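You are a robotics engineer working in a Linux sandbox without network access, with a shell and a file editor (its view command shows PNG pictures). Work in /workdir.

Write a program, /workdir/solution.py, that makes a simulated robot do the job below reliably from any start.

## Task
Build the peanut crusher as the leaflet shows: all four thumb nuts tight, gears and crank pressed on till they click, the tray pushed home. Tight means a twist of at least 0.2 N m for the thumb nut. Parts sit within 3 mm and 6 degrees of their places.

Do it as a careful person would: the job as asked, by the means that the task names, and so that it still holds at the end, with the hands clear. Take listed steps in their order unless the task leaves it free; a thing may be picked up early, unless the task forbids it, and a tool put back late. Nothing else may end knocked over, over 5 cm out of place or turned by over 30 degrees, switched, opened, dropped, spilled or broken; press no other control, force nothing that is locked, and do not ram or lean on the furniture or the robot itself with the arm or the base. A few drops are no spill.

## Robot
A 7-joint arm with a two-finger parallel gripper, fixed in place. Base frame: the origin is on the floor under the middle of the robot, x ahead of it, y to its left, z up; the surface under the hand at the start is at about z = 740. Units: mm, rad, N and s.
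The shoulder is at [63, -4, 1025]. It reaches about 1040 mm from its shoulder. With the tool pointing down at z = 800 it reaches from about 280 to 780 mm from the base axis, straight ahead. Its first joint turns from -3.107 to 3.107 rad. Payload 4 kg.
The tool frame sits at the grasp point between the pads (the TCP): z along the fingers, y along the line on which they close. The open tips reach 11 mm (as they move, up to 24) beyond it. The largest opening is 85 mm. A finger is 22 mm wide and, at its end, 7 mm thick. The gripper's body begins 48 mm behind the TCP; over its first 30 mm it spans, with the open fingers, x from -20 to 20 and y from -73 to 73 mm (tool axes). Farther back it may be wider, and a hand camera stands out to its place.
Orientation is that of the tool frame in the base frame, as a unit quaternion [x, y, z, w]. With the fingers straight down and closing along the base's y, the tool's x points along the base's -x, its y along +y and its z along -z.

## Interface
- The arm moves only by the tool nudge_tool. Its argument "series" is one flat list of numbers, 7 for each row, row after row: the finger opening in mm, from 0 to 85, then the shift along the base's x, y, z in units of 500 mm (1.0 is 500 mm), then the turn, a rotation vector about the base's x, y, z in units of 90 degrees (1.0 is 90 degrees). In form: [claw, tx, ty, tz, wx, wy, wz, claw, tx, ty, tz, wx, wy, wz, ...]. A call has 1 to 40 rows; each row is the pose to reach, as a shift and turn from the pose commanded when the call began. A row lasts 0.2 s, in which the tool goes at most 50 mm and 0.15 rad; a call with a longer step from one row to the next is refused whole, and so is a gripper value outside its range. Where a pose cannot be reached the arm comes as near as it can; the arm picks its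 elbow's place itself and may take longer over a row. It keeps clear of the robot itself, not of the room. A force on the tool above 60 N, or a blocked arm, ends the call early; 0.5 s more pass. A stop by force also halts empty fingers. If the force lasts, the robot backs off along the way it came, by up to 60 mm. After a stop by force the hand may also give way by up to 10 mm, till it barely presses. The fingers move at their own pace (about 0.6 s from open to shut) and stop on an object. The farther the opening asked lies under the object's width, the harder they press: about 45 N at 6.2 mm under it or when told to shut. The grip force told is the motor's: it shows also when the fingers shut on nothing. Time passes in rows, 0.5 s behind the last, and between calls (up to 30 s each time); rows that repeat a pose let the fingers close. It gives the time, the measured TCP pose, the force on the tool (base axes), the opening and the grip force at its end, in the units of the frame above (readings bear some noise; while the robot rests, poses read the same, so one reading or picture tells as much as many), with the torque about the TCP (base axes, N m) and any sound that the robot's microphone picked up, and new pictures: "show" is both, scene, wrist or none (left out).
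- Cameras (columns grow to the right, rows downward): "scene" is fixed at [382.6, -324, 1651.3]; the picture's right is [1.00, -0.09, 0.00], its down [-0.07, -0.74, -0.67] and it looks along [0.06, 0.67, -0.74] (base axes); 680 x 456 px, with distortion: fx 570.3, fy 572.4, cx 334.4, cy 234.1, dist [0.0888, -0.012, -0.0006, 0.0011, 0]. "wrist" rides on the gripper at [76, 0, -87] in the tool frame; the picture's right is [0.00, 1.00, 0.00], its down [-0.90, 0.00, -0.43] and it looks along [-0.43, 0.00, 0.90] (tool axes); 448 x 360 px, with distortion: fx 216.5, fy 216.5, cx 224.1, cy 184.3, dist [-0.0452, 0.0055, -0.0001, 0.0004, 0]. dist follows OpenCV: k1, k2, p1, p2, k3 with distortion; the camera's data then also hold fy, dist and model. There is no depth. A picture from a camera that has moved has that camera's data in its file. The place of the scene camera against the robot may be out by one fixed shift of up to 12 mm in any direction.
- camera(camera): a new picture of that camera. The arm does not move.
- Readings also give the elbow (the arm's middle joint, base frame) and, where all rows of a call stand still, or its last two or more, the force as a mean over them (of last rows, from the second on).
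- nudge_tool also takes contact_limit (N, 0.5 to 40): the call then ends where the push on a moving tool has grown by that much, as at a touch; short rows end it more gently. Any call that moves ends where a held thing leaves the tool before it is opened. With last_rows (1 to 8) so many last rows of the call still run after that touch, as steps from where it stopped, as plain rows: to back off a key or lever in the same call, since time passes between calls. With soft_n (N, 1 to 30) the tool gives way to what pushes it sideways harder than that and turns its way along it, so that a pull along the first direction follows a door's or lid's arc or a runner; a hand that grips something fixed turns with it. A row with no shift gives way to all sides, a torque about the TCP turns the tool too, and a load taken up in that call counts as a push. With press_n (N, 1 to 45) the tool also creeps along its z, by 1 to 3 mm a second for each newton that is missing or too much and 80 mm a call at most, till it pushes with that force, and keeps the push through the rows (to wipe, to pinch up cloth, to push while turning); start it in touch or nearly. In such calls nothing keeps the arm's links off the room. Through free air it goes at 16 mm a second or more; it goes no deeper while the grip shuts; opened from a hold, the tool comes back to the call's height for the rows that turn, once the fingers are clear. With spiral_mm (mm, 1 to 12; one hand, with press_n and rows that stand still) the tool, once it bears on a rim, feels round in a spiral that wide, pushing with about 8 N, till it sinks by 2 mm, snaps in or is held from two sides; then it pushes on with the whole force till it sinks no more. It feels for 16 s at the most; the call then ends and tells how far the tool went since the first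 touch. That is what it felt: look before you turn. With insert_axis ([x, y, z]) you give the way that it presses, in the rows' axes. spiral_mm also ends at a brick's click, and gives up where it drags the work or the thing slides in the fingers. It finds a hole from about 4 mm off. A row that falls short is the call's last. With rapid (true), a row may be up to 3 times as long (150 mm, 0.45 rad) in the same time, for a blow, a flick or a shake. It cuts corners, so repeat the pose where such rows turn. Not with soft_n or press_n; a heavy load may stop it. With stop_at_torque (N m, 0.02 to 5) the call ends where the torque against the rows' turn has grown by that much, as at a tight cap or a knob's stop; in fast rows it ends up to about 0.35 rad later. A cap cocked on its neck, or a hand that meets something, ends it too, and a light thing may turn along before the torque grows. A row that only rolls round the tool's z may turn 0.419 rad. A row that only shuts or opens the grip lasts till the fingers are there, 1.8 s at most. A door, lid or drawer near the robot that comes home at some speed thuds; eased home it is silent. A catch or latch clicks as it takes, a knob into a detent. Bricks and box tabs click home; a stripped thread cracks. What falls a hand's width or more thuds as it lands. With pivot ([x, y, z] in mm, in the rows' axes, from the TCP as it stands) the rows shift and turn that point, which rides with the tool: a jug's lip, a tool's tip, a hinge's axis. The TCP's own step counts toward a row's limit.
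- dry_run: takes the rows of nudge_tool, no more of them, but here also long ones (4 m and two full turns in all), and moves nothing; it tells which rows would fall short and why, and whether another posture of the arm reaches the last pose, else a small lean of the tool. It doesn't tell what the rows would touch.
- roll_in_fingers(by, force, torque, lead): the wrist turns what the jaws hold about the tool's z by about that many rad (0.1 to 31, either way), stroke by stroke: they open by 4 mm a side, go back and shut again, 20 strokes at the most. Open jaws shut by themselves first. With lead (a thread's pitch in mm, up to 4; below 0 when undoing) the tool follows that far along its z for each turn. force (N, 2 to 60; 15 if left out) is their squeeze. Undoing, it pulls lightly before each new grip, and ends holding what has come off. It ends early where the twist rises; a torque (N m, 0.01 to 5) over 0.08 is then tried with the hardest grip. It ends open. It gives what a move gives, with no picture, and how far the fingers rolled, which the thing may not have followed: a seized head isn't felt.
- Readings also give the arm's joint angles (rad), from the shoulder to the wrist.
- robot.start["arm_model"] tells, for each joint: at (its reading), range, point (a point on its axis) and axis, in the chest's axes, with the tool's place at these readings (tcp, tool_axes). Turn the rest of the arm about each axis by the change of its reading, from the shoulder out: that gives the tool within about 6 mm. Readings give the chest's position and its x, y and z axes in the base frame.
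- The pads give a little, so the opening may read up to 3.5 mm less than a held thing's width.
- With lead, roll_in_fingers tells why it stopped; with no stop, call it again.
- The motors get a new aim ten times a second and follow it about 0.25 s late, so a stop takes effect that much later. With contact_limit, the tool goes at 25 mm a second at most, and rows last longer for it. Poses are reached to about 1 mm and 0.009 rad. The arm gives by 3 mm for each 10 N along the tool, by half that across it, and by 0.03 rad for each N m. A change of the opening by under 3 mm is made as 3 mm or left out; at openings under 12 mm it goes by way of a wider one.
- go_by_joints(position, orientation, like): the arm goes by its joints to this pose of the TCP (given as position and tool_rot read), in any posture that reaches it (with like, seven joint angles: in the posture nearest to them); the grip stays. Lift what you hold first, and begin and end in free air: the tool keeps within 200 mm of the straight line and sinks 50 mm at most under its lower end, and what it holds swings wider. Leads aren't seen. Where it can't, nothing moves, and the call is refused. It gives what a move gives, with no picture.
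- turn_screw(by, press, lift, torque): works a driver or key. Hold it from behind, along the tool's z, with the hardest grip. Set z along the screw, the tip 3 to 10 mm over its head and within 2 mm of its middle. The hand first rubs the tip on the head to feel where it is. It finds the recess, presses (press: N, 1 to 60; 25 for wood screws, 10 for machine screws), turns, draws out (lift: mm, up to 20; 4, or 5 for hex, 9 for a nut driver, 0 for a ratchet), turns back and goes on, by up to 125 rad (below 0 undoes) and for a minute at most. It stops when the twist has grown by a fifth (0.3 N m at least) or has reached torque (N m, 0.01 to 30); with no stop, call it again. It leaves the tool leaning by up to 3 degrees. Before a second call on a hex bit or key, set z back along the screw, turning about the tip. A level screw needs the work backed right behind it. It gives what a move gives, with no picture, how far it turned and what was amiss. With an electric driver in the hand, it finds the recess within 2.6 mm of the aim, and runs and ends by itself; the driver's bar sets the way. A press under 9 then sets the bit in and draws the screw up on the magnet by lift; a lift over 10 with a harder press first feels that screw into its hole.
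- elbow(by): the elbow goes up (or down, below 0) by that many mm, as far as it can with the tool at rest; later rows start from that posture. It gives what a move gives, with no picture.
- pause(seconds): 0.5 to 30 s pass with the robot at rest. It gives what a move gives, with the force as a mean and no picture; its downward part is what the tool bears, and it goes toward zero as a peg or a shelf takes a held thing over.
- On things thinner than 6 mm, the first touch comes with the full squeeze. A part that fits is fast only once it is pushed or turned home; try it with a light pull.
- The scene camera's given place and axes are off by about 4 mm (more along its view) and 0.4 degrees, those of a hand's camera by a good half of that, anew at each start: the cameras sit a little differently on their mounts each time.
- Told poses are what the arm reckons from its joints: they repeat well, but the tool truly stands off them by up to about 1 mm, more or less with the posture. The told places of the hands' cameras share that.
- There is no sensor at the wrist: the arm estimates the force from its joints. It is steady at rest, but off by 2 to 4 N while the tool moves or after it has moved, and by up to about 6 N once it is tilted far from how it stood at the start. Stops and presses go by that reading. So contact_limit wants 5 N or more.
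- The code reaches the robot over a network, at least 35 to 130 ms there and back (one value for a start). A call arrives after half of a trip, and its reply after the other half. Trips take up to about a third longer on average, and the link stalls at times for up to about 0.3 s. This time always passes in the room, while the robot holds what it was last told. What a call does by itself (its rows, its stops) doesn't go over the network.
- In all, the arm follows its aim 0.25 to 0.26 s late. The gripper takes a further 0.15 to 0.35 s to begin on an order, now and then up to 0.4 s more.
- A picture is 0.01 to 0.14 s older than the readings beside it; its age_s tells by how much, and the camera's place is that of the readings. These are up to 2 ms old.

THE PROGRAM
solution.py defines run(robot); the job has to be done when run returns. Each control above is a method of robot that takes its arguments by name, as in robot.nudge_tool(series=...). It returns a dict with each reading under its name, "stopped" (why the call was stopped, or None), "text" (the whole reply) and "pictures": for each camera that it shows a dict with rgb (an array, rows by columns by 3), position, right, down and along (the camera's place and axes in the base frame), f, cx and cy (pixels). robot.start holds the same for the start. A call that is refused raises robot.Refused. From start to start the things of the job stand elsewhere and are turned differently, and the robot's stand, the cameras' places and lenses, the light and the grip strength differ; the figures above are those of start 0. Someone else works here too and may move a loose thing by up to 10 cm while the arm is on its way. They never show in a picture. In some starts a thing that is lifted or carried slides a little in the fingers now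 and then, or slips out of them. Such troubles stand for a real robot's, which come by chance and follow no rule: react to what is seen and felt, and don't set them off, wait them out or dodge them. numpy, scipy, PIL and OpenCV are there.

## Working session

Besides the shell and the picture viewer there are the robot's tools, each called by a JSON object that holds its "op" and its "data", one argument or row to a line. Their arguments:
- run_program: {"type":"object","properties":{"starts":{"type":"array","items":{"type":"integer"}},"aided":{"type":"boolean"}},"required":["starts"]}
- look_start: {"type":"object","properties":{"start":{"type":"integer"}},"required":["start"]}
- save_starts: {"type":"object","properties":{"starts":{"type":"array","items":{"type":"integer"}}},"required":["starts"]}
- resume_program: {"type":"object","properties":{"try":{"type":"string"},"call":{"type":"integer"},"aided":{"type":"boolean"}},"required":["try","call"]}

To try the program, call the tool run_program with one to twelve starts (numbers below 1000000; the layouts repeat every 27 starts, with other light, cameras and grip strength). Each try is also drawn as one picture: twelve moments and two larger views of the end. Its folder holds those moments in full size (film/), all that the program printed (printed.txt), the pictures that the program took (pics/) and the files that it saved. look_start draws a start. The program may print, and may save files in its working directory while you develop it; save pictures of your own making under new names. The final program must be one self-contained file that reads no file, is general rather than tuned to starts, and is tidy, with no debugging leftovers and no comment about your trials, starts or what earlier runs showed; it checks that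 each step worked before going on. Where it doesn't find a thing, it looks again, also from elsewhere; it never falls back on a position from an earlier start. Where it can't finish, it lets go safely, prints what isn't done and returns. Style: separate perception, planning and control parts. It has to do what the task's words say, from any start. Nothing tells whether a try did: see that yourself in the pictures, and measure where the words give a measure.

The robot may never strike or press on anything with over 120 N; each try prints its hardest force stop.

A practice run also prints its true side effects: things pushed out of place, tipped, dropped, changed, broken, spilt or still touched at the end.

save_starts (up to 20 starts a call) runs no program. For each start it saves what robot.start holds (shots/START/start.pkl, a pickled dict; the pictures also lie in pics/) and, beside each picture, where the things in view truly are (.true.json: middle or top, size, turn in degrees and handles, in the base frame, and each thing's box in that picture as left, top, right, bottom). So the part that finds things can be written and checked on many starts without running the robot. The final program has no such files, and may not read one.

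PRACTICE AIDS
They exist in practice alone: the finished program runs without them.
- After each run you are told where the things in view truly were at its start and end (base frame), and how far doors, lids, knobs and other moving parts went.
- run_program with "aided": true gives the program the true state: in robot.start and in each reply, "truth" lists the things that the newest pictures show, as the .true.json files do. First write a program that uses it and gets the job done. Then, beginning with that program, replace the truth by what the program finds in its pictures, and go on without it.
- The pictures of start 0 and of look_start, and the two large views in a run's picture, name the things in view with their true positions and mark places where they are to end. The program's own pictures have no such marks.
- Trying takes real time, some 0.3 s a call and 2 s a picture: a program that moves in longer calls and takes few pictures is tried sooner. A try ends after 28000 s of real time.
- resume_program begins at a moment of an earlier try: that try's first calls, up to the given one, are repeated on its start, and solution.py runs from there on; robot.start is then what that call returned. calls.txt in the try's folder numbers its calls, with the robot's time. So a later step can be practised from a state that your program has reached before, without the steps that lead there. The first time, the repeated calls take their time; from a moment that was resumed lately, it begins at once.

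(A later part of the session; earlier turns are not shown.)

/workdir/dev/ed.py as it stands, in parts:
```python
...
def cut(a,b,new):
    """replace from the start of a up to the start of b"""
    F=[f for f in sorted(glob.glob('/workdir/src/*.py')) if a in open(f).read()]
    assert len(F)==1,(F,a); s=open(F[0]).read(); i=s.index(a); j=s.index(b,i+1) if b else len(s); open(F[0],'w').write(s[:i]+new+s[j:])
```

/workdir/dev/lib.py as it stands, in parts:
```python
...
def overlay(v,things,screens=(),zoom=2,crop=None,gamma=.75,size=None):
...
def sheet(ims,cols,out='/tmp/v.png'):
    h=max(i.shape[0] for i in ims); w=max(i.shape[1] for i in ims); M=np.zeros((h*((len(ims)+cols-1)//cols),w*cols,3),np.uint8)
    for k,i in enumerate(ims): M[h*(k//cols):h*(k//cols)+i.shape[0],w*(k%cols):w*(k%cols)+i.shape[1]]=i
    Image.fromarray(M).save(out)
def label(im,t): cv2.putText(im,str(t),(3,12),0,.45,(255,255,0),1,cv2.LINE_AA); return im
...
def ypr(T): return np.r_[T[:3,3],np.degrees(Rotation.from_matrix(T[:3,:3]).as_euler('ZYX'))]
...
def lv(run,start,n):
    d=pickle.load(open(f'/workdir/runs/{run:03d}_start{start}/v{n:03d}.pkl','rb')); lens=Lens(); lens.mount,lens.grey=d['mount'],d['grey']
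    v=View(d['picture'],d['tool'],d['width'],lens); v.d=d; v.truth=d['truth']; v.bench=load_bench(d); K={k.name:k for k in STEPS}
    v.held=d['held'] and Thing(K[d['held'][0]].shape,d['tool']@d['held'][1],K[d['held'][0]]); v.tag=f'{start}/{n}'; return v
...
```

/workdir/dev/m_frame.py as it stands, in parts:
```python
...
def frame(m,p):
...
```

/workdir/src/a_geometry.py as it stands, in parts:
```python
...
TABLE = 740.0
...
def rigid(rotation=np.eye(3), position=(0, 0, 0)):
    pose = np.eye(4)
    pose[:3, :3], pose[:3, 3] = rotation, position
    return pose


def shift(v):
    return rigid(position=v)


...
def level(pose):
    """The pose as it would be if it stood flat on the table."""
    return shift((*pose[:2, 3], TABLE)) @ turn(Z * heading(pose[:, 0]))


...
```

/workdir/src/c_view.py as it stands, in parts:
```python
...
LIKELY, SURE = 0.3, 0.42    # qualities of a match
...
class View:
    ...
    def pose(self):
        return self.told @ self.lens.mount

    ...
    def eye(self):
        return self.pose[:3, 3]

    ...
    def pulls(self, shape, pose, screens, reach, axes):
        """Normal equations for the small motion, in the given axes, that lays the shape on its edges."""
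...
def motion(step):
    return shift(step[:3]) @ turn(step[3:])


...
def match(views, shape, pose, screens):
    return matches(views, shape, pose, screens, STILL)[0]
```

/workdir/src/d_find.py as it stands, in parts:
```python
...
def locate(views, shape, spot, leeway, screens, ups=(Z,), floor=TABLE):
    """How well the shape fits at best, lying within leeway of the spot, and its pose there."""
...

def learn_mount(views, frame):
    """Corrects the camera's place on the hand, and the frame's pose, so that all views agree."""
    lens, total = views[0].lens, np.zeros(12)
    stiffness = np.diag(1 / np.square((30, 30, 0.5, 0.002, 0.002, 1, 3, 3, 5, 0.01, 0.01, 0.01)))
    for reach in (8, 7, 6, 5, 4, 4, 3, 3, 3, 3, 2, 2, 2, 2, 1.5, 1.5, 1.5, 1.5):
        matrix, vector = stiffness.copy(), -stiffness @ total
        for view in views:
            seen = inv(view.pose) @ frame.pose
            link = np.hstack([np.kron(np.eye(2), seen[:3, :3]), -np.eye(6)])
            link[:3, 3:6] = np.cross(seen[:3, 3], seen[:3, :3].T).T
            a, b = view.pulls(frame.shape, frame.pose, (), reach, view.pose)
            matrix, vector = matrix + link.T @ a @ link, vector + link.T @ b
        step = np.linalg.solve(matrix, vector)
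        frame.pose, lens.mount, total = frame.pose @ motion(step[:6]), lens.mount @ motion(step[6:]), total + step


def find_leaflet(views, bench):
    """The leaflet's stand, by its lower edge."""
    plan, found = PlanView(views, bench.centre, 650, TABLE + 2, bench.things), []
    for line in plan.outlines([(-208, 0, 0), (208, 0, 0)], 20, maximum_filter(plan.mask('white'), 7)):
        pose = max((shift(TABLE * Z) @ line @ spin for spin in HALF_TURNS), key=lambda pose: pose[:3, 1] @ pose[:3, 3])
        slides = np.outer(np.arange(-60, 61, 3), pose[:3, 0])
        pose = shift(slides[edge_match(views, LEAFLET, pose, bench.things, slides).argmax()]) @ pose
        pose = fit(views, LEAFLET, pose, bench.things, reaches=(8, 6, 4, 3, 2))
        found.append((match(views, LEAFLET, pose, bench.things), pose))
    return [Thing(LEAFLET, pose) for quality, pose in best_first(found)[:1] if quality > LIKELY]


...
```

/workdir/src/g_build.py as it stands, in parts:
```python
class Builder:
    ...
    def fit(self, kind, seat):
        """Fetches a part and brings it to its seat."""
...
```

```bash
cd /workdir && cat src/f_arm.py src/g_build.py
```

```text
# ======================================================================================
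# Control
# ======================================================================================

SQUEEZE = 7.0        # how far under a part's width the fingers are sent
NUT_TORQUE = 0.3
THREAD_PITCH = 1.1
TRIES = 6


class Setback(Exception):
    """Something went wrong that another try may mend."""


class Impasse(Exception):
    """The job can't go on."""


class Arm:
    """The robot's controls, in terms of poses of the tool."""

    def __init__(self, robot):
        self.robot, self.lens, self.opening, self.clicks = robot, Lens(), 85.0, 0
        self.note(robot.start)
        self.mount = inv(self.tool) @ camera_pose(robot.start['pictures']['wrist'])

    def note(self, reply):
        self.tool = rigid(Rotation.from_quat(reply['tool_rot']).as_matrix(), reply['position'])
        self.joints, self.width = np.array(reply['joint angles']), reply['gripper_width']
        self.stopped = reply.get('stopped') or ''
        self.clicks += any(sound in str(reply.get('heard')) for sound in ('snap', 'click'))

    def look(self):
        return View(self.robot.camera(camera='wrist')['pictures']['wrist'], self.tool, self.width, self.lens)

    def rows(self, poses, **options):
        series = [float(value) for pose in poses for value in
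                  (self.opening, *(pose - self.tool)[:3, 3] / 500, *turn_between(self.tool, pose) / (np.pi / 2))]
        self.note(self.robot.nudge_tool(series=series, **options))

    def move(self, *corners, step=30.0, **options):
        """Moves through the poses at an even pace, until it is there or is stopped."""
        corners = [self.tool, *corners]
        lengths = [max(norm((b - a)[:3, 3]) / step, norm(turn_between(a, b)) / 0.12, 1e-6)
                   for a, b in zip(corners, corners[1:])]
        marks = np.cumsum([0] + lengths)
        places = np.interp(np.linspace(0, marks[-1], int(marks[-1]) + 2)[1:], marks, range(len(marks)))
        poses = [blend(corners[int(at)], corners[int(np.ceil(at))], at % 1) for at in places]
        for part in np.array_split(poses, 1 + len(poses) // 24):
            self.rows([*part, part[-1]], **options)
            if self.stopped or not near(self.tool, part[-1], 15, 0.1):
                break

    def settle(self, pose, **options):
        """Moves to the pose and corrects what is left."""
        for _ in range(3):
            self.move(pose, **options)
            if self.stopped or near(self.tool, pose, 0.5, 0.008):
                break

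    def swing(self, pose, joints):
        """Goes to the pose by the joints; tells whether the robot would."""
        try:
            self.note(self.robot.go_by_joints(position=pose[:3, 3].tolist(), like=joints.tolist(),
                                              orientation=Rotation.from_matrix(pose[:3, :3]).as_quat().tolist()))
        except self.robot.Refused:
            return False
        return True

    def grip(self, opening):
        self.opening = float(np.clip(opening, 0, 85))
        self.rows([self.tool] * 4)

    def feel_in(self, way, force):
        """Feels for a hole in a spiral and pushes in."""
        self.rows([self.tool] * 3, press_n=force, spiral_mm=4, insert_axis=unit(way).tolist())

    def screw(self):
        """Turns a nut on; tells whether it came tight."""
        self.note(self.robot.roll_in_fingers(by=31, lead=THREAD_PITCH, torque=NUT_TORQUE))
        self.opening = self.width
        return 'torque' in self.stopped


class Builder:
    """Carries out the leaflet's steps, and keeps the bench up to date with what it sees and does."""

    def __init__(self, robot):
        self.arm = Arm(robot)
        scene = camera_pose(robot.start['pictures']['scene'])
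        self.bench = Bench(scene[:3, 3] + scene[:3, 2] * (TABLE - scene[2, 3]) / scene[2, 2])
        self.held = None       # the part in the hand, in the tool's axes
        self.source = None     # the stance in which it was picked up
        self.last_seen = {}    # for each kind, where a part of it went missing
        self.done = []

    @property
    def planner(self):
        return Planner(self.bench.things, self.bench.fence, self.arm.joints)

    # ---- Moving about

    def check_load(self):
        if self.held and (self.arm.width < 0.5 * self.source.hold.width or 'left the tool' in self.arm.stopped):
            self.last_seen[self.held.kind], self.held = self.arm.tool[:3, 3], None
            raise Setback('a part slipped out of the fingers')

    def go(self, *poses, **options):
        self.arm.move(*poses, **options)
        self.check_load()
        if not near(self.arm.tool, poses[-1], 8, 0.06):
            raise Setback('the arm did not get through')

    def travel(self, goal, joints, opening=None):
        """Goes to a pose and posture over everything in between."""
        arm, load = self.arm, [self.held] if self.held else []
        if opening and abs(opening - arm.opening) > 2:
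            arm.grip(opening)
        if near(arm.tool, goal, 25, 0.3) and abs(joints - arm.joints).max() < 0.6:
            return self.go(goal)
        by_rows = load and is_gentle(arm.joints, joints)
        poses, steps, lifts = route(self.bench, arm.tool, arm.joints, goal, joints, arm.opening, load,
                                    18 if by_rows else 40)
        if lifts[0] > 3:
            self.go(poses[0])
        if by_rows:
            self.go(*poses[1:])
        else:
            stops = hops(steps, lifts)
            for at, to in zip(stops, stops[1:]):
                if not arm.swing(poses[to], steps[to]):
                    self.go(*poses[at + 1:to + 1])
                self.check_load()
                if arm.stopped:
                    raise Setback('the arm was stopped on its way')
        if not near(arm.tool, goal, 3, 0.02):
            self.go(goal)

    def back_off(self, distance=HOVER):
        self.arm.move(within_reach(self.arm.tool @ shift(-distance * Z)), step=20)

    # ---- Looking

    def look_from(self, pose):
        joints = easiest_posture([pose], self.arm.joints, 0.05)[0]
        self.travel(pose, nearest_posture(pose, self.arm.joints) if joints is None else joints[0], 85)
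        return self.arm.look()

    def look_at(self, point, distance, sides):
        """Views of a point, each with the camera's heading turned by one of the sides."""
        views = []
        for side in sides:
            stance = self.planner.viewpoint(point, distance, self.arm.mount, heading(point - SHOULDER) + side)
            if stance:
                self.travel(stance.tool, stance.start_joints, 85)
                views.append(self.arm.look())
        return views

    def look_round(self, offsets=(32, 14, -4, -22, -40, -56), reach=450):
        azimuths = heading(self.bench.centre - SHOULDER) + np.array(offsets) * DEG
        if heading(self.arm.tool[:3, 3] - SHOULDER) < azimuths.mean():
            azimuths = azimuths[::-1]
        return [self.look_from(survey_pose(azimuth, reach, self.arm.mount)) for azimuth in azimuths]

    def look_again(self):
        """Further views of the whole table, from other places each time."""
        for reach, offsets in ((560, (23, 5, -13, -31, -48)), (360, (36, 18, 0, -18, -36, -54)),
                               (520, (30, 15, 0, -15, -30, -45, -58))):
            yield self.look_round(offsets, reach)

    def survey(self):
        """Finds the frame, calibrates the camera on it, and finds all parts."""
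        bench, views, more = self.bench, self.look_round(), self.look_again()

        def look_more(what):
            found = next(more, None)
            if not found:
                raise Impasse(f"can't find {what}")
            views.extend(found)

        learn_grey(views, bench.centre)
        while not (frames := find_parts(views, bench, FRAME, 1)):
            look_more('the frame')
        bench.frame, bench.things = frames[0], frames
        bench.things = frames + find_leaflet(views, bench)
        azimuth = heading(bench.frame.centre - SHOULDER)
        over = shift((*bench.frame.centre[:2], TABLE + 180))
        learn_mount([self.look_from(over @ turn(Z * (azimuth + side)) @ turn(X * np.pi))
                     for side in (2.3, 0.8, -0.8, -2.3)], bench.frame)
        bench.things = [bench.frame]
        while not take_stock(views, bench):
            look_more('all parts')
        bench.mark_out()

    def search(self, kind):
        """Looks for a part that has gone missing: first near where it was, then everywhere."""
        bench, spot = self.bench, np.array([*self.last_seen[kind][:2], TABLE])
        self.arm.move(within_reach(shift(max(TABLE + 170 - self.arm.tool[2, 3], 0) * Z) @ self.arm.tool))
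        rounds = chain(map(lambda sides: self.look_at(spot, 330, sides), ((1.5, -1.5), (0, 2.7))),
                       self.look_again())
        views = []
        for more in rounds:
            views += more
            for part in find_parts(views, bench, kind, 2, spot):
                close = self.look_at(part.centre, 130 + 1.5 * kind.shape.radius, (1.2, -1.2))
                quality, part.pose = locate(close, kind.shape, part.centre, 16, bench.things, kind.ups,
                                            bench.floor(kind, part.centre))
                if quality > SURE:
                    bench.things.append(part)
                    del self.last_seen[kind]
                    return
        raise Impasse(f"can't find a {kind.name}")

    def lose(self, thing, why):
        self.bench.things.remove(thing)
        self.last_seen[thing.kind] = thing.centre
        raise Setback(f'the {thing.kind.name} {why}')

    def follow_frame(self, view):
        """Brings the frame's pose up to date from a view; if it is gone, looks for it."""
        bench = self.bench
        screens = [thing for thing in bench.others(bench.frame) if thing.seat is not None]
        if self.held:
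            screens.append(Thing(self.held.shape, view.hand.pose @ self.held.pose))
        pose = track_frame(view, bench, screens)
        if pose is None:
            self.last_seen[FRAME] = bench.frame.centre
            raise Setback('the frame is not where it was')
        bench.place_frame(pose)

    def search_frame(self):
        bench = self.bench
        self.back_off()
        views = []
        for more in chain([self.look_at(bench.frame.centre, 330, (1.5, -1.5))], self.look_again()):
            views += more
            quality, pose = locate(views, bench.crusher, bench.frame.centre, 120, [])
            if quality > LIKELY:
                bench.place_frame(pose)
                del self.last_seen[FRAME]
                return
        raise Impasse("can't find the frame")

    # ---- Handling parts

    def approach(self, thing, plan):
        """Hovers over a thing, sees where it lies, and returns the move as planned from there."""
        move = plan()
        for _ in range(4):
            if not move or move.blockers:
                raise Setback(f'the {thing.kind.name} is out of reach')
            self.travel(move.pick.hover, move.pick.hover_joints, move.pick.opening)
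            pose = sight(self.arm.look(), thing, self.bench.others(thing), 25)
            if pose is None:
                self.lose(thing, 'is not where it was')
            thing.pose, before = pose, thing.centre
            move = plan()
            if move and not move.blockers and norm(thing.centre - before) < 12 \
                    and near(self.arm.tool, move.pick.hover, 20, 0.3):
                return move
        raise Setback(f"can't settle on a way to take the {thing.kind.name}")

    def close_on(self, thing, stance):
        """Brings the open fingers round a thing and shuts them; tells whether they have it."""
        arm, width = self.arm, stance.hold.width
        if abs(stance.opening - arm.opening) > 2:
            arm.grip(stance.opening)
        arm.move(stance.hover, stance.tool @ shift(-30 * Z))
        arm.move(stance.tool, step=8, contact_limit=10)
        if not arm.stopped:
            arm.settle(stance.tool, contact_limit=10)
        if near(arm.tool, stance.tool, 2.5, 0.03):
            arm.grip(width - SQUEEZE)
            if -2.5 < arm.width - width < 2:
                return True
            arm.grip(stance.opening)
        self.back_off()
        return False

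    def take(self, thing, plan):
        """Picks a part up; returns the move that it was picked up for."""
        arm, move = self.arm, self.approach(thing, plan)
        if not self.close_on(thing, move.pick):
            self.lose(thing, 'was missed')
        grip = inv(move.pick.hold.tool)
        aside = (inv(arm.tool) @ move.pick.tool)[:3, 3] * (1, 0, 1)
        self.held, self.source = Thing(thing.shape, shift(aside) @ grip, thing.kind), move.pick
        self.bench.things.remove(thing)
        self.go(move.pick.start, step=15)
        return move

    def follow_grip(self, view):
        self.held.pose = track_grip(view, self.held.shape, self.held.pose)

    def release(self, stance, seat=None):
        """Lets go of the part and draws the hand back."""
        part = Thing(self.held.shape, self.arm.tool @ self.held.pose, self.held.kind, seat)
        self.held = None
        self.arm.grip(stance.opening)
        self.bench.things.append(part)
        self.back_off()
        return part

    def put_down(self, stance):
        """Lays the part on the table where the stance would put it."""
        pose = stance.tool @ inv(stance.hold.tool)
        self.travel(stance.start, stance.start_joints)
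        self.follow_grip(self.arm.look())
        goal = pose @ inv(self.held.pose)
        self.go(shift(12 * Z) @ goal)
        self.arm.move(shift(-3 * Z) @ goal, step=4, contact_limit=6)
        self.check_load()
        part = self.release(stance)
        part.pose = resting(part.shape, pose, part.centre, apply(pose, part.shape.corners)[:, 2].min())

    def set_aside(self, thing, keep_out=np.zeros((0, 3))):
        """Moves a part to a free place where it is easy to take, after what is in its way."""
        bench = self.bench

        def plan():
            return plan_shift(bench, self.planner, thing, np.vstack([keep_out, lanes(bench.frame.pose)]))

        move = plan()
        if not move:
            raise Impasse(f"can't get hold of a {thing.kind.name}")
        if move.blockers:
            return self.set_aside(first_of(move.blockers), np.vstack([keep_out, round_about(thing)]))
        self.put_down(self.take(thing, plan).place)

    # ---- The leaflet's steps

    def arrange(self):
        """Slides the frame to where the hand can get at all its sides."""
        arm, bench, slack = self.arm, self.bench, 0.14
        for _ in range(12):
            move = plan_arrangement(bench, arm.joints, slack)
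            if not move:
                raise Impasse('there is no room to work on the frame')
            if not move.pick:
                return
            goal = move.place.tool @ inv(move.place.hold.tool)
            if move.blockers:
                self.set_aside(first_of(move.blockers), np.vstack([swept(bench.frame.pose, goal), lanes(goal)]))
                continue
            self.drag(move, goal)
            slack = 0.1
        raise Setback('the frame is not in place')

    def drag(self, move, goal):
        arm, frame, hold = self.arm, self.bench.frame, move.pick.hold
        self.travel(move.pick.hover, move.pick.hover_joints, move.pick.opening)
        self.follow_frame(arm.look())
        tool = level(frame.pose) @ hold.tool
        if not self.close_on(frame, replace(move.pick, tool=tool, hover=tool @ shift(-HOVER * Z))):
            self.last_seen[FRAME] = frame.centre
            raise Setback('the frame was missed')
        arm.move(*[shift(9 * Z) @ pose @ hold.tool for pose in frame_path(level(frame.pose), goal)], step=12)
        arm.move(shift(-7 * Z) @ arm.tool)
        arm.grip(move.place.opening)
        self.bench.place_frame(level(arm.tool @ inv(hold.tool)))
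        self.back_off()
        self.follow_frame(arm.look())

    def fit(self, kind, seat):
        """Fetches a part and brings it to its seat."""
        bench = self.bench
        for _ in range(8):
            loose = [thing for thing in bench.of_kind(kind) if thing.loose]
            moves = [self.planner.fitting(thing, level(bench.frame.pose), seat) for thing in loose]
            move = min(filter(None, moves), key=lambda move: move.cost, default=None)
            if move and not move.blockers:
                move = self.take(move.thing, lambda: self.planner.fitting(move.thing, level(bench.frame.pose), seat))
                return self.insert(move.place, seat)
            if move:
                self.set_aside(first_of(move.blockers), round_about(move.thing))
            elif self.planner.place(kind, level(bench.frame.pose), seat, kind.holds):
                self.set_aside(first_of(loose))
            else:
                self.arrange()
        raise Setback(f"can't get at a {kind.name}")

    def aim(self, stance, spot):
        """Looks at frame and part; returns the tool's pose that puts the part at a spot in the frame."""
        view = self.arm.look()
        self.follow_grip(view)
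        self.follow_frame(view)
        planned = inv(stance.hold.tool)
        if not near(self.held.pose, planned, 6, 0.14):
            raise Setback(f'the {self.held.kind.name} has slid in the fingers')
        return self.bench.frame.pose @ spot @ inv(self.held.pose)

    def insert(self, stance, seat):
        arm, frame, kind = self.arm, self.bench.frame, self.held.kind
        spot = inv(level(frame.pose)) @ stance.tool @ inv(stance.hold.tool)
        self.travel(stance.start, stance.start_joints)
        goal = self.aim(stance, spot)
        way = unit(frame.pose[:3, :3] @ kind.way_in)

        def short():
            self.check_load()
            return (goal - arm.tool)[:3, 3] @ way

        arm.settle(shift(-(kind.depth + 4) * way) @ goal, step=15)
        arm.move(shift(3 * way) @ goal, step=4, contact_limit=6 if kind is NUT else 8)
        if kind is NUT and short() < kind.depth + 4:
            return self.tighten(stance, seat)
        leeway = min(0.4 * kind.depth, 4.5)
        if short() > leeway:
            arm.feel_in(way, 11)
        if short() > leeway:
            self.go(shift(-(kind.depth + 12 - short()) * way) @ arm.tool, step=10)
            raise Setback(f'the {kind.name} does not go in')
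        self.confirm(self.release(stance, seat))

    def confirm(self, part):
        """Checks by a picture that a part is at its seat."""
        bench, view = self.bench, self.arm.look()
        part.seat = nearest_seat(part, bench.frame.pose)
        self.follow_frame(view)
        if not is_seated(view, part, bench.others(part)):
            self.lose(part, 'is not at its seat')

    def tighten(self, stance, seat):
        arm, top = self.arm, self.arm.tool[2, 3]
        tight = False
        for _ in range(5):
            if not tight and top - arm.tool[2, 3] < NUT.depth + 3:
                tight = arm.screw()
        sunk = top - arm.tool[2, 3]
        part = self.release(stance, seat)
        if not tight or sunk < NUT.depth - 3:
            self.lose(part, 'did not take on its stud')
        self.confirm(part)

    def press(self, part):
        """Pushes a gear or the crank on with the fingertips, more briskly each time, till it clicks."""
        arm, frame = self.arm, self.bench.frame
        for stroke in (14, 20, 27, 35, 45):
            stance = self.planner.push(part, level(frame.pose))
            if not stance:
                raise Impasse(f"can't press the {part.kind.name} on")
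            spot = inv(level(frame.pose)) @ stance.tool
            self.travel(stance.hover, stance.hover_joints, stance.opening)
            self.follow_frame(arm.look())
            inward, clicks = -frame.pose[:3, 0], arm.clicks
            arm.settle(shift(-8 * inward) @ frame.pose @ spot)
            arm.move(shift(10 * inward) @ frame.pose @ spot, step=4, contact_limit=6)
            touch = arm.tool
            arm.move(shift(-14 * inward) @ touch)
            back = arm.tool
            arm.rows([shift(stroke * inward) @ touch, back, back], rapid=stroke > 30)
            self.back_off(HOVER - 14)
            self.follow_frame(arm.look())
            if arm.clicks > clicks:
                return
        raise Setback(f'the {part.kind.name} does not click')

    def persist(self, step, *arguments):
        """Tries a step till it works, each time after putting things in order."""
        for _ in range(TRIES):
            try:
                if self.held and FRAME not in self.last_seen:
                    self.put_down(self.source)
                for kind in list(self.last_seen):
                    self.search_frame() if kind is FRAME else self.search(kind)
                if self.held:
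                    self.put_down(self.source)
                return step(*arguments)
            except Setback as setback:
                print(f'Trying again: {setback}.')
        raise Impasse('a step failed again and again')

    def build(self):
        self.persist(self.survey)
        self.persist(self.arrange)
        for kind in STEPS:
            for seat in kind.seats:
                self.persist(self.fit, kind, seat)
                if kind in PRESSED:
                    self.persist(self.press, self.bench.of_kind(kind)[0])
            self.done.append(kind)

    def retire(self):
        """Puts down what the hand holds and takes it clear of the work."""
        try:
            if self.held:
                self.put_down(self.source)
        except Setback:
            self.arm.grip(self.arm.width + 15)
        self.arm.move(within_reach(shift(max(TABLE + 280 - self.arm.tool[2, 3], 0) * Z) @ self.arm.tool))


def run(robot):
    builder = Builder(robot)
    try:
        builder.build()
        print('The peanut crusher is built.')
    except (Impasse, robot.Refused) as reason:
        left = ', '.join(kind.name for kind in STEPS if kind not in builder.done)
        print(f'Stopped: {reason}. Not fitted: {left}.')
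    builder.retire()
```

```bash
cd /workdir && cat build.py dev/suffix.py dev/lib.py dev/ed.py dev/sm.sh dev/lg.sh; ls dev runs benches
```

```text
"""python3 build.py [final | extra.py ...]"""
import glob,sys
src=''.join(open(f).read() for f in sorted(glob.glob('/workdir/src/[a-z]_*.py')))
if sys.argv[1:]!=['final']:
    src+=open('/workdir/dev/suffix.py').read()+''.join('\n'+open(f).read() for f in sys.argv[1:])
compile(src,'solution.py','exec'); open('/workdir/solution.py','w').write(src); print(len(src.splitlines()),'lines')


# ---- dev
import warnings; warnings.simplefilter("ignore", UserWarning)
import pickle as _pk, time as _tm, traceback as _tb, sys as _sys
_log = None
def _L(*a):
    print(*a, file=_log or _sys.stdout, flush=True)
def _r(x, n=1): return np.round(np.asarray(x, float), n).tolist()
def _ypr(T): return _r(np.r_[T[:3, 3], np.degrees(Rotation.from_matrix(T[:3, :3]).as_euler('ZYX'))])
def _d(x):
    if isinstance(x, Thing): return f'{x.kind.name if x.kind else "fixed"}@{_ypr(x.pose)}'
    if isinstance(x, Kind): return x.name
    if isinstance(x, Stance): return f'St({_ypr(x.tool)} q{_r(x.start_joints)} o{x.opening:.0f} c{x.cost:.1f} b{[_d(b) for b in x.blockers or ()]})'
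    if isinstance(x, Move): return f'Move({_d(x.thing)} {_d(x.pick)} {_d(x.place)})'
    if isinstance(x, np.ndarray) and x.shape == (4, 4): return str(_ypr(x))
    if isinstance(x, np.ndarray): return str(_r(x, 2)) if x.size < 9 else f'arr{x.shape}'
    if isinstance(x, (float, np.floating)): return f'{x:.2f}'
    if isinstance(x, (list, tuple)): return '[' + ', '.join(map(_d, x[:5])) + ']'
    if isinstance(x, View): return f'v{getattr(x, "n", "")}'
    if x is None or isinstance(x, (bool, int, str, np.bool_)): return str(x)
    return '.'
_S = dict(depth=0, calls=0, views=0, builder=None, truth=None)
def _wrap(owner, name, args=True, post=None):
    f = owner[name] if isinstance(owner, dict) else getattr(owner, name)
    def g(*a, **k):
        ind = ' ' * _S['depth']; t = _tm.process_time()
        if args: _L(f'{ind}> {name}', *[s for s in map(_d, a) if s != '.'])
        _S['depth'] += 1
        try: r = f(*a, **k)
        except (Setback, Impasse) as e: _L(f'{ind}! {name} {type(e).__name__} {e}'); raise
        finally: _S['depth'] -= 1
        if r is not None or not args: _L(f'{ind}< {name}', _d(r), f'({_tm.process_time() - t:.1f}s)', post(r, *a) if post else '')
        return r
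    if isinstance(owner, dict): owner[name] = g
    else: setattr(owner, name, g)
def _true(kind, c):
    T = [t for t in _S['truth'] or () if t['name'] == (kind.name if kind is not FRAME else 'crusher frame')]
    if not T: return ''
    t = min(T, key=lambda t: norm(np.array(t['centre']) - c)); return f"TRUE {t['centre']} yaw {t.get('yaw')} err {_r(c - t['centre'])}"
for _n in 'survey search search_frame take put_down set_aside arrange drag fit insert confirm tighten press close_on retire'.split(): _wrap(Builder, _n)
_wrap(Builder, 'aim', False); _wrap(Builder, 'approach', False)
_G = globals()
_wrap(_G, 'sight', False, lambda r, v, t, s, l: '' if r is None else f'q {match([v], t.shape, r, s):.2f} moved {_r(apply(r, t.shape.centre) - t.centre)} ' + _true(t.kind, apply(r, t.shape.centre)))
_wrap(_G, 'track_frame', False, lambda r, v, b, s: '' if r is None else f'q {match([v], FRAME.shape, r, s):.2f} ' + _true(FRAME, apply(r, FRAME.shape.centre)))
_wrap(_G, 'track_grip', False, lambda r, v, s, g: f'q {match([v], s, v.hand.pose @ r, ()):.2f} slid {_r((r - g)[:3, 3], 2)} {_r(turn_between(g, r) / DEG)}')
def _seated(r, v, p, s):
    pose = fit([v], p.shape, p.pose, s, (1.5, 1.5, 1.5, 0.03, 0.03, 0.03)); F = _S['builder'].bench.frame.pose
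    return f'q {match([v], p.shape, pose, s):.2f} off {_r((inv(F) @ pose - p.seat)[:3, 3])} {_r(turn_between(p.seat, inv(F) @ pose) / DEG)} ' + _true(p.kind, p.centre)
_wrap(_G, 'is_seated', False, _seated)
for _n in 'plan_arrangement plan_shift find_parts take_stock find_leaflet'.split(): _wrap(_G, _n, False)
_wrap(_G, 'learn_mount', False, lambda r, v, f: f'{_ypr(v[0].lens.mount)} {_d(f)} q {match(v, f.shape, f.pose, ()):.2f}')
def _enc(t): return (t.kind.name if t.kind else 'leaflet' if t.shape is LEAFLET else 'rest', t.pose, t.seat)
_look0 = Arm.look
def _look(self):
    v = _look0(self); v.n = _S['views']; _S['views'] += 1; b = _S['builder']
    _pk.dump(dict(picture=_S['picture'], tool=self.tool, width=self.width, joints=self.joints, mount=self.lens.mount, grey=self.lens.grey, truth=_S['truth'], centre=b.bench.centre,
                  things=[_enc(t) for t in b.bench.things], held=b.held and _enc(b.held), call=_S['calls']), open(f'v{v.n:03d}.pkl', 'wb'))
    _L(' ' * _S['depth'] + f'view {v.n}'); return v
Arm.look = _look
class _Spy:
    def __init__(s, r): s.r = r; s.start = r.start; s.Refused = r.Refused
    def __getattr__(s, name):
        def call(**k):
            ind = ' ' * _S['depth']
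            try: x = getattr(s.r, name)(**k)
            except s.Refused as e: _L(f'{ind}REFUSED {name} {e}'); raise
            _S['calls'] += 1
            if name == 'camera': _S['truth'] = x.get('truth'); _S['picture'] = x['pictures'][k['camera']]; return x
            o = {a: b for a, b in k.items() if a not in ('series', 'position', 'orientation', 'like', 'insert_axis')}
            if name == 'nudge_tool':
                R = np.reshape(k['series'], (-1, 7)); goal = _S['builder'].arm.tool[:3, 3] + R[-1, 1:4] * 500; w = f'{len(R)}r o{R[0, 0]:.0f} d{_r(R[-1, 1:4] * 500)} err{_r(x["position"] - goal)}'
            elif name == 'go_by_joints': w = f'JOINTS err{_r(np.subtract(x["position"], k["position"]))} dq{abs(np.subtract(x["joint angles"], k["like"])).max():.2f}'
            else: w = name + str(x.get('fingers rolled', ''))
            _L(f'{ind}#{_S["calls"]} t{x["time"]:.0f} {w} {o or ""} p{x["position"]} F{x["force"]} w{x["gripper_width"]} q{_r(x["joint angles"])}', *([f'HEARD {x["heard"]}'] if x.get('heard') else []),
               *([f'STOP {x["stopped"][:75]}'] if x.get('stopped') else []), *(['SHORT'] if 'out of reach' in x['text'] else []))
            return x
        return call
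_init0 = Builder.__init__
def _init(self, robot): _init0(self, robot); _S['builder'] = self
Builder.__init__ = _init
_run0 = run
def run(robot):
    global _log
    _log = open('log.txt', 'w')
    _pk.dump(robot.start, open('start.pkl', 'wb'))
    try: _run0(_Spy(robot))
    except Exception: _L(_tb.format_exc()); print(_tb.format_exc()[-600:])
    _L('END cpu', _tm.process_time())
import os,glob,pickle,sys,time
os.environ['OMP_NUM_THREADS']=os.environ['OPENBLAS_NUM_THREADS']='1'
for _f in sorted(glob.glob('/workdir/src/[a-z]_*.py')): exec(compile(open(_f).read(),_f,'exec'))
np.set_printoptions(suppress=True,linewidth=200,precision=2)
from PIL import Image
def tool_of(d): return rigid(Rotation.from_quat(d[2]).as_matrix(),d[1])
def loadview(f,w=85,lens=None):
    d=pickle.load(open(f,'rb')); v=View(d[0],tool_of(d),w,lens or Lens()); v.truth=d[3]; return v
def overlay(v,things,screens=(),zoom=2,crop=None,gamma=.75,size=None):
    im=(255*(v.rgb/255)**gamma).astype(np.uint8); P=[v.edges_of(t.shape,t.pose,[s for s in screens if s is not t])[1] for t in things]; o=np.zeros(2)
    if size:
        A=np.vstack(P) if sum(map(len,P)) else np.array([[0,0],v.size]); lo,hi=A.min(0)-6,A.max(0)+6; zoom=size/max(hi-lo); o=(lo+hi)/2-size/2/zoom; sz=(size,size)
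    else: sz=tuple(int(x*zoom) for x in v.size)
    im=cv2.warpAffine(im,np.array([[zoom,0,-zoom*o[0]],[0,zoom,-zoom*o[1]]]),sz,flags=cv2.INTER_CUBIC)
    for p in P:
        for q in p: cv2.circle(im,tuple(int(x) for x in (q-o)*zoom*16),12,(255,0,255),-1,cv2.LINE_AA,4)
    return im
def sheet(ims,cols,out='/tmp/v.png'):
    h=max(i.shape[0] for i in ims); w=max(i.shape[1] for i in ims); M=np.zeros((h*((len(ims)+cols-1)//cols),w*cols,3),np.uint8)
    for k,i in enumerate(ims): M[h*(k//cols):h*(k//cols)+i.shape[0],w*(k%cols):w*(k%cols)+i.shape[1]]=i
    Image.fromarray(M).save(out)
def label(im,t): cv2.putText(im,str(t),(3,12),0,.45,(255,255,0),1,cv2.LINE_AA); return im
KINDS={k.name:k for k in STEPS}; KINDS['crusher frame']=FRAME
def ypr(T): return np.r_[T[:3,3],np.degrees(Rotation.from_matrix(T[:3,:3]).as_euler('ZYX'))]
def load_bench(d):
    if not isinstance(d,dict): d=pickle.load(open(f'/workdir/benches/{d}.pkl','rb'))
    K={k.name:k for k in STEPS+[FRAME]}; b=Bench(d['centre'])
    b.things=[Thing(K[n].shape,p,K[n],s) if n in K else Thing(LEAFLET if n=='leaflet' else ROLLER_REST,p) for n,p,s in d['things']]
    if b.things: b.frame=b.things[0]
    if len(b.things)>2: b.mark_out()
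    return b
def draw(b,extra=(),sc=.42):
    im=np.full((int(1250*sc),int(1150*sc),3),255,np.uint8); px=lambda P:(np.column_stack([P[:,0]+50,850-P[:,1]])*sc).astype(np.int32)
    G=np.array([(x,y,0) for x in range(-50,1100,10) for y in range(-400,850,10)],float)
    for o,c in((b.fence,235),(b.top,215)):
        for p in px(G[within(o,G)]): cv2.circle(im,tuple(map(int,p)),3,(c,c,c),-1)
    C={'green':(0,160,0),'yellow':(220,200,0),'red':(200,0,0),'brass':(170,140,0),'black':(0,0,0),'blue':(0,0,220),'orange':(250,130,0),'wood':(150,100,50),'white':(255,255,255),'':(120,120,120)}
    for t in b.things:
        for so in t.shape.solids: cv2.fillConvexPoly(im,cv2.convexHull(px(apply(t.pose,so.corners))),C[so.colour])
    for t in extra:
        for so in t.shape.solids: cv2.polylines(im,[cv2.convexHull(px(apply(t.pose,so.corners)))],True,(255,0,255))
    cv2.circle(im,tuple(map(int,px(SHOULDER[None])[0])),6,(0,0,0),-1)
    for r in(400,600,800): cv2.circle(im,tuple(map(int,px(SHOULDER[None])[0])),int(r*sc),(150,150,255),1)
    return im
def why_not(planner,frame):
    crusher=[Thing(FRAME.shape,frame,FRAME)]+[Thing(k.shape,frame@s,k,s) for k in STEPS for s in k.seats]; out=[]
    for k,t in enumerate(crusher[1:],1):
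        P=Planner(planner.things+crusher[:k],planner.fence,planner.joints,planner.slack)
        if not P.place(t.kind,frame,t.seat,t.kind.holds): out.append(t.kind.name.split()[-2 if t.kind in ROLLERS+(WHITE,BLUE) else -1])
        elif t.kind in PRESSED and not P.push(t,frame): out.append('push')
    return out
Q0=np.array([0,.6,0,1.4,0,1.1,0])
def lv(run,start,n):
    d=pickle.load(open(f'/workdir/runs/{run:03d}_start{start}/v{n:03d}.pkl','rb')); lens=Lens(); lens.mount,lens.grey=d['mount'],d['grey']
    v=View(d['picture'],d['tool'],d['width'],lens); v.d=d; v.truth=d['truth']; v.bench=load_bench(d); K={k.name:k for k in STEPS}
    v.held=d['held'] and Thing(K[d['held'][0]].shape,d['tool']@d['held'][1],K[d['held'][0]]); v.tag=f'{start}/{n}'; return v
def show(specs,cols=3,zoom=1.0,marks=True):
    ims=[]
    for sp in specs:
        v=lv(*sp); T=v.bench.things+([v.held] if v.held else []); ims.append(label(overlay(v,T if marks else [],T,zoom),v.tag))
    sheet(ims,cols)
import glob
def sub(a,b,n=1):
    F=[f for f in sorted(glob.glob('/workdir/src/*.py')) if a in open(f).read()]
    assert len(F)==1,(F,a); s=open(F[0]).read(); assert n!=1 or s.count(a)==1,('several',a); open(F[0],'w').write(s.replace(a,b))
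def cut(a,b,new):
    """replace from the start of a up to the start of b"""
    F=[f for f in sorted(glob.glob('/workdir/src/*.py')) if a in open(f).read()]
    assert len(F)==1,(F,a); s=open(F[0]).read(); i=s.index(a); j=s.index(b,i+1) if b else len(s); open(F[0],'w').write(s[:i]+new+s[j:])
#!/bin/bash
# summary of a log without plain motion lines: sm.sh RUN START FROM TO
f=/workdir/runs/$(printf %03d $1)_start$2/log.txt
sed -n "${3:-1},${4:-\$}p" $f | grep -nE "^ *[<>!]|STOP|HEARD|SHORT|REFUSED|Error|view" | grep -vE "view|< approach|< take|< aim|> close_on|> take|> confirm|> insert|close_on True" | sed -E 's/ St\(.*//; s/\.0([],])/\1/g; s/, /,/g; s/-0([],])/0\1/g; s/\([0-9.]+s\)//; s/ q\[[^]]*\]//; s/stopped in row/r/; s/the force on the tool changed by as much as was asked.*/touch/; s/ +/ /g; s/TRUE \[[^]]*\]//' | cut -c1-${5:-170}
#!/bin/bash
# lg.sh RUN START PATTERN before after [width] : log lines round the first match
f=/workdir/runs/$(printf %03d $1)_start$2/log.txt
grep -n -m${7:-1} -B$4 -A$5 -E "$3" $f | sed -E 's/ St\(.*//; s/\.0([],])/\1/g; s/, /,/g; s/-0([],])/0\1/g' | cut -c1-${6:-190}
benches:
1.pkl
2.pkl
3.pkl
4.pkl
5.pkl
6.pkl

dev:
base.py
crop.py
e1.py
e10.py
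e11.py
e12.py
e13.py
e14.py
e2.py
e3.py
e4.py
e5.py
e6.py
e7.py
e8.py
e9.py
ed.py
errs.py
fit0.py
fk.py
geo.py
he0.npy
lay.py
lg.sh
lib.py
m0.py
m1.py
m2.py
m3.py
m4.py
m5.py
m6.py
m_frame.py
map.py
mockbot.py
mont.py
only_survey.py
sm.sh
suffix.py
t1.py
t10.py
t11.py
t12.py
t13.py
t14.py
t2.py
t3.py
t4.py
t5.py
t6.py
t7.py
t8.py
t9.py
x0.py

runs:
003_start4
004_start0
005_start0
006_start0
007_start0
008_start109
008_start110
008_start111
008_start112
008_start113
008_start114
009_start114
010_start114
011_start114
012_start114
013_start114
014_start114
015_start114
016_start114
017_start114
018_start114
019_start114
020_start114
021_start114
022_start114
023_start115
023_start116
023_start117
024_start113
024_start114
024_start115
024_start116
024_start117
```

```bash
cd /workdir/dev && for s in 113 114 115 116 117; do grep -E "learn_mount|find_parts \[crusher" ../runs/024_start$s/log.txt | cut -c1-220; done; cat > /tmp/a.py <<'E'
exec(open('/workdir/dev/lib.py').read())
ims=[]
for n in (6,7,8,9):
    v=lv(24,115,n); v2=lv(24,115,10); v.lens=v2.lens
    ims.append(label(overlay(v,[v2.bench.frame],[],1.3),v.tag))
    print([t for t in v.truth if t['name']=='crusher frame'])
sheet(ims,2)
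E
python3 /tmp/a.py
```

```text
 < learn_mount None (0.5s) [0.8, -1.6, -5.8, 0.0, 0.1, -0.2] frame@[565.8, 267.1, 739.7, 38.2, 0.0, -0.1] q 0.75
 < learn_mount None (0.4s) [2.0, 1.0, -2.0, -0.2, -0.1, 0.2] frame@[643.5, 85.9, 739.9, -142.6, -0.0, 0.0] q 0.77
 < learn_mount None (0.5s) [-1.5, 4.0, -4.2, 0.3, 0.4, 0.9] frame@[659.6, 186.5, 739.7, -48.6, 0.1, 0.1] q 0.42
 < learn_mount None (0.4s) [2.8, -0.4, -0.8, -0.1, 0.1, -0.2] frame@[575.2, 249.1, 739.9, -44.7, -0.0, 0.0] q 0.71
 < learn_mount None (0.4s) [2.0, 1.2, -2.8, 0.0, 0.3, -0.2] frame@[528.3, 238.4, 740.1, 94.7, 0.0, -0.0] q 0.76
[{'name': 'crusher frame', 'centre': [665.0, 187.0, 805.0], 'size': [170.0, 150.0, 131.0], 'yaw': -49.0, 'tilt': 0, 'foot_top_z': [740.0, 871.0]}]
[{'name': 'crusher frame', 'centre': [665.0, 187.0, 805.0], 'size': [170.0, 150.0, 131.0], 'yaw': -49.0, 'tilt': 0, 'foot_top_z': [740.0, 871.0]}]
[{'name': 'crusher frame', 'centre': [665.0, 187.0, 805.0], 'size': [170.0, 150.0, 131.0], 'yaw': -49.0, 'tilt': 0, 'foot_top_z': [740.0, 871.0]}]
[{'name': 'crusher frame', 'centre': [665.0, 187.0, 805.0], 'size': [170.0, 150.0, 131.0], 'yaw': -49.0, 'tilt': 0, 'foot_top_z': [740.0, 871.0]}]
```

View /tmp/v.png

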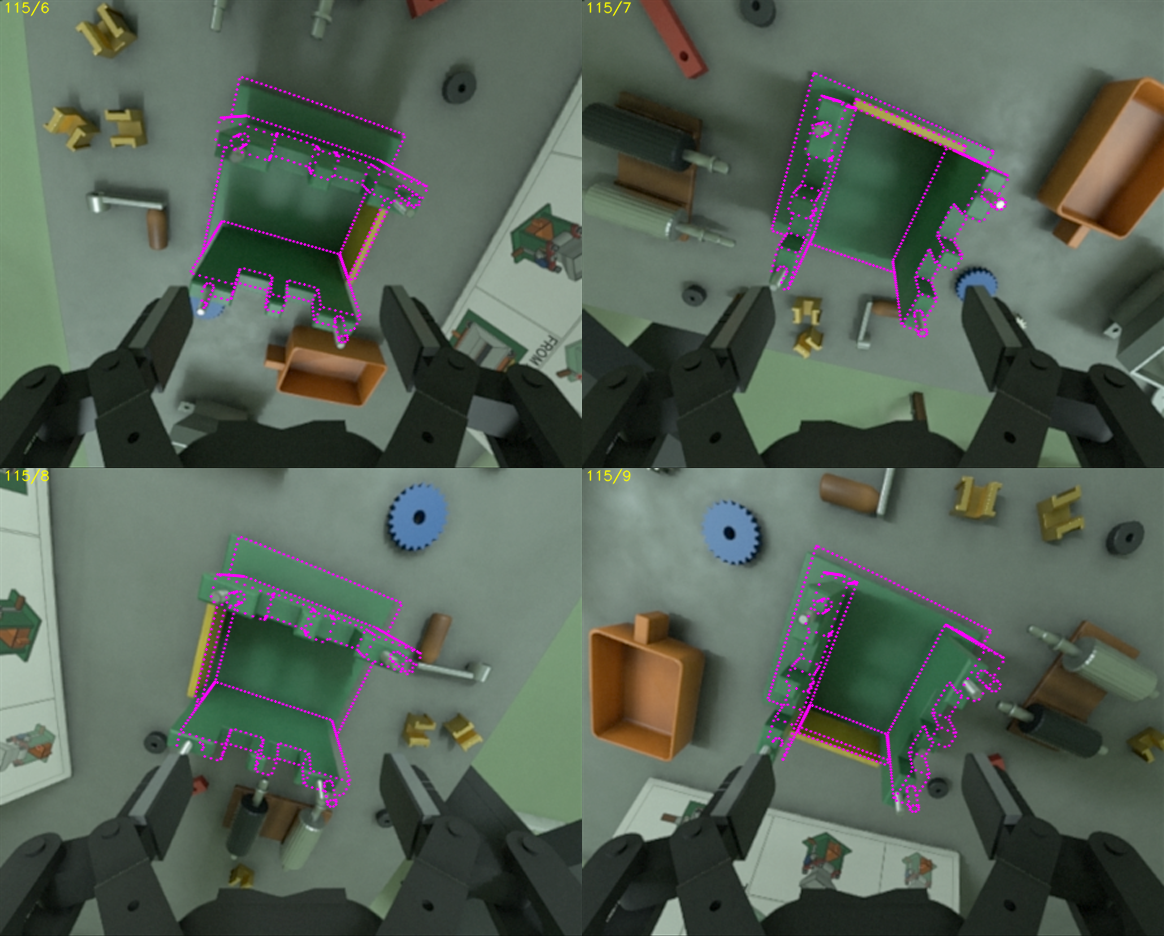

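```bash
cd /workdir/dev && python3 - <<'E'
from ed import *
cut('def learn_mount','def find_leaflet','''def learn_mount(views, frame):
    """Corrects the camera's place on the hand, and the frame's pose, so that all views agree; tells if they do."""
    lens, total = views[0].lens, np.zeros(12)
    poses = [locate([view], frame.shape, frame.centre, 22, ())[1] for view in views]
    poses = [fit([view], frame.shape, pose, (), (30, 30, 6, 0.01, 0.01, 1)) for view, pose in zip(views, poses)]
    rates = np.vstack([np.hstack([np.eye(3, 2), -view.pose[:3, :3]]) for view in views])
    start = np.linalg.lstsq(rates, np.concatenate([pose[:3, 3] - TABLE * Z for pose in poses]), rcond=None)[0]
    frame.pose, lens.mount = level(rigid(poses[0][:3, :3], (*start[:2], 0))), lens.mount @ shift(start[2:])
    stiffness = np.diag(1 / np.square((30, 30, 0.5, 0.002, 0.002, 1, 5, 5, 5, 0.01, 0.01, 0.01)))
    for reach in (5, 4, 4, 3, 3, 3, 2, 2, 2, 2, 1.5, 1.5, 1.5, 1.5):
        matrix, vector = stiffness.copy(), -stiffness @ total
        for view in views:
            seen = inv(view.pose) @ frame.pose
            link = np.hstack([np.kron(np.eye(2), seen[:3, :3]), -np.eye(6)])
            link[:3, 3:6] = np.cross(seen[:3, 3], seen[:3, :3].T).T
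            a, b = view.pulls(frame.shape, frame.pose, (), reach, view.pose)
            matrix, vector = matrix + link.T @ a @ link, vector + link.T @ b
        step = np.linalg.solve(matrix, vector)
        frame.pose, lens.mount, total = frame.pose @ motion(step[:6]), lens.mount @ motion(step[6:]), total + step
    return min(match([view], frame.shape, frame.pose, ()) for view in views) > SURE


''')
E
cat > /tmp/a.py <<'E'
exec(open('/workdir/dev/lib.py').read())
for run,s in [(24,113),(24,114),(24,115),(24,116),(24,117),(23,115),(23,116),(23,117)]:
    V=[lv(run,s,n) for n in (6,7,8,9)]
    for v in V: v.lens=V[0].lens
    f=V[0].bench.frame; T=[t for t in V[0].truth or () if t['name']=='crusher frame']
    p0=f.pose.copy(); t=time.time()
    ok=learn_mount(V,f)
    print(s,ok,ypr(V[0].lens.mount),ypr(f.pose),ypr(p0)[[0,1,3]],T and (T[0]['centre'],T[0]['yaw']),np.array([match([v],f.shape,f.pose,()) for v in V]),round(time.time()-t,1))
E
python3 /tmp/a.py
```

```text
113 True [ 0.99 -1.61 -6.01  0.06  0.1  -0.18] [565.77 267.1  739.97  38.13   0.03  -0.12] [565.32 266.48  39.27] ([565.0, 267.0, 805.0], 38.0) [0.74 0.71 0.75 0.71] 3.5
114 True [ 2.14  1.07 -2.04 -0.08 -0.1   0.16] [ 643.51   85.87  739.99 -142.69   -0.01    0.01] [ 643.05   84.52 -143.07] ([643.0, 85.0, 805.0], -143.0) [0.75 0.72 0.75 0.73] 3.4
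115 True [ 3.69 -0.81 -7.05  0.08  0.14  0.05] [664.44 186.92 739.97 -48.49   0.03  -0.05] [657.45 184.42 -48.1 ] ([665.0, 187.0, 805.0], -49.0) [0.7  0.71 0.75 0.71] 3.5
116 True [ 3.5  -0.24 -0.99 -0.01 -0.08 -0.14] [575.31 249.17 740.   -44.77  -0.05   0.03] [571.99 248.28 -44.42] ([575.0, 250.0, 805.0], -45.0) [0.67 0.68 0.69 0.67] 3.5
117 True [ 2.32  1.17 -2.68  0.1   0.22 -0.18] [528.33 238.37 739.99  94.64   0.02  -0.03] [524.61 238.86  95.59] ([528.0, 240.0, 805.0], 95.0) [0.74 0.7  0.73 0.75] 3.9Traceback (most recent call last):
  File "/tmp/a.py", line 3, in <module>
    V=[lv(run,s,n) for n in (6,7,8,9)]
       ~~^^^^^^^^^
  File "<string>", line 54, in lv
FileNotFoundError: [Errno 2] No such file or directory: '/workdir/runs/023_start115/v006.pkl'
```

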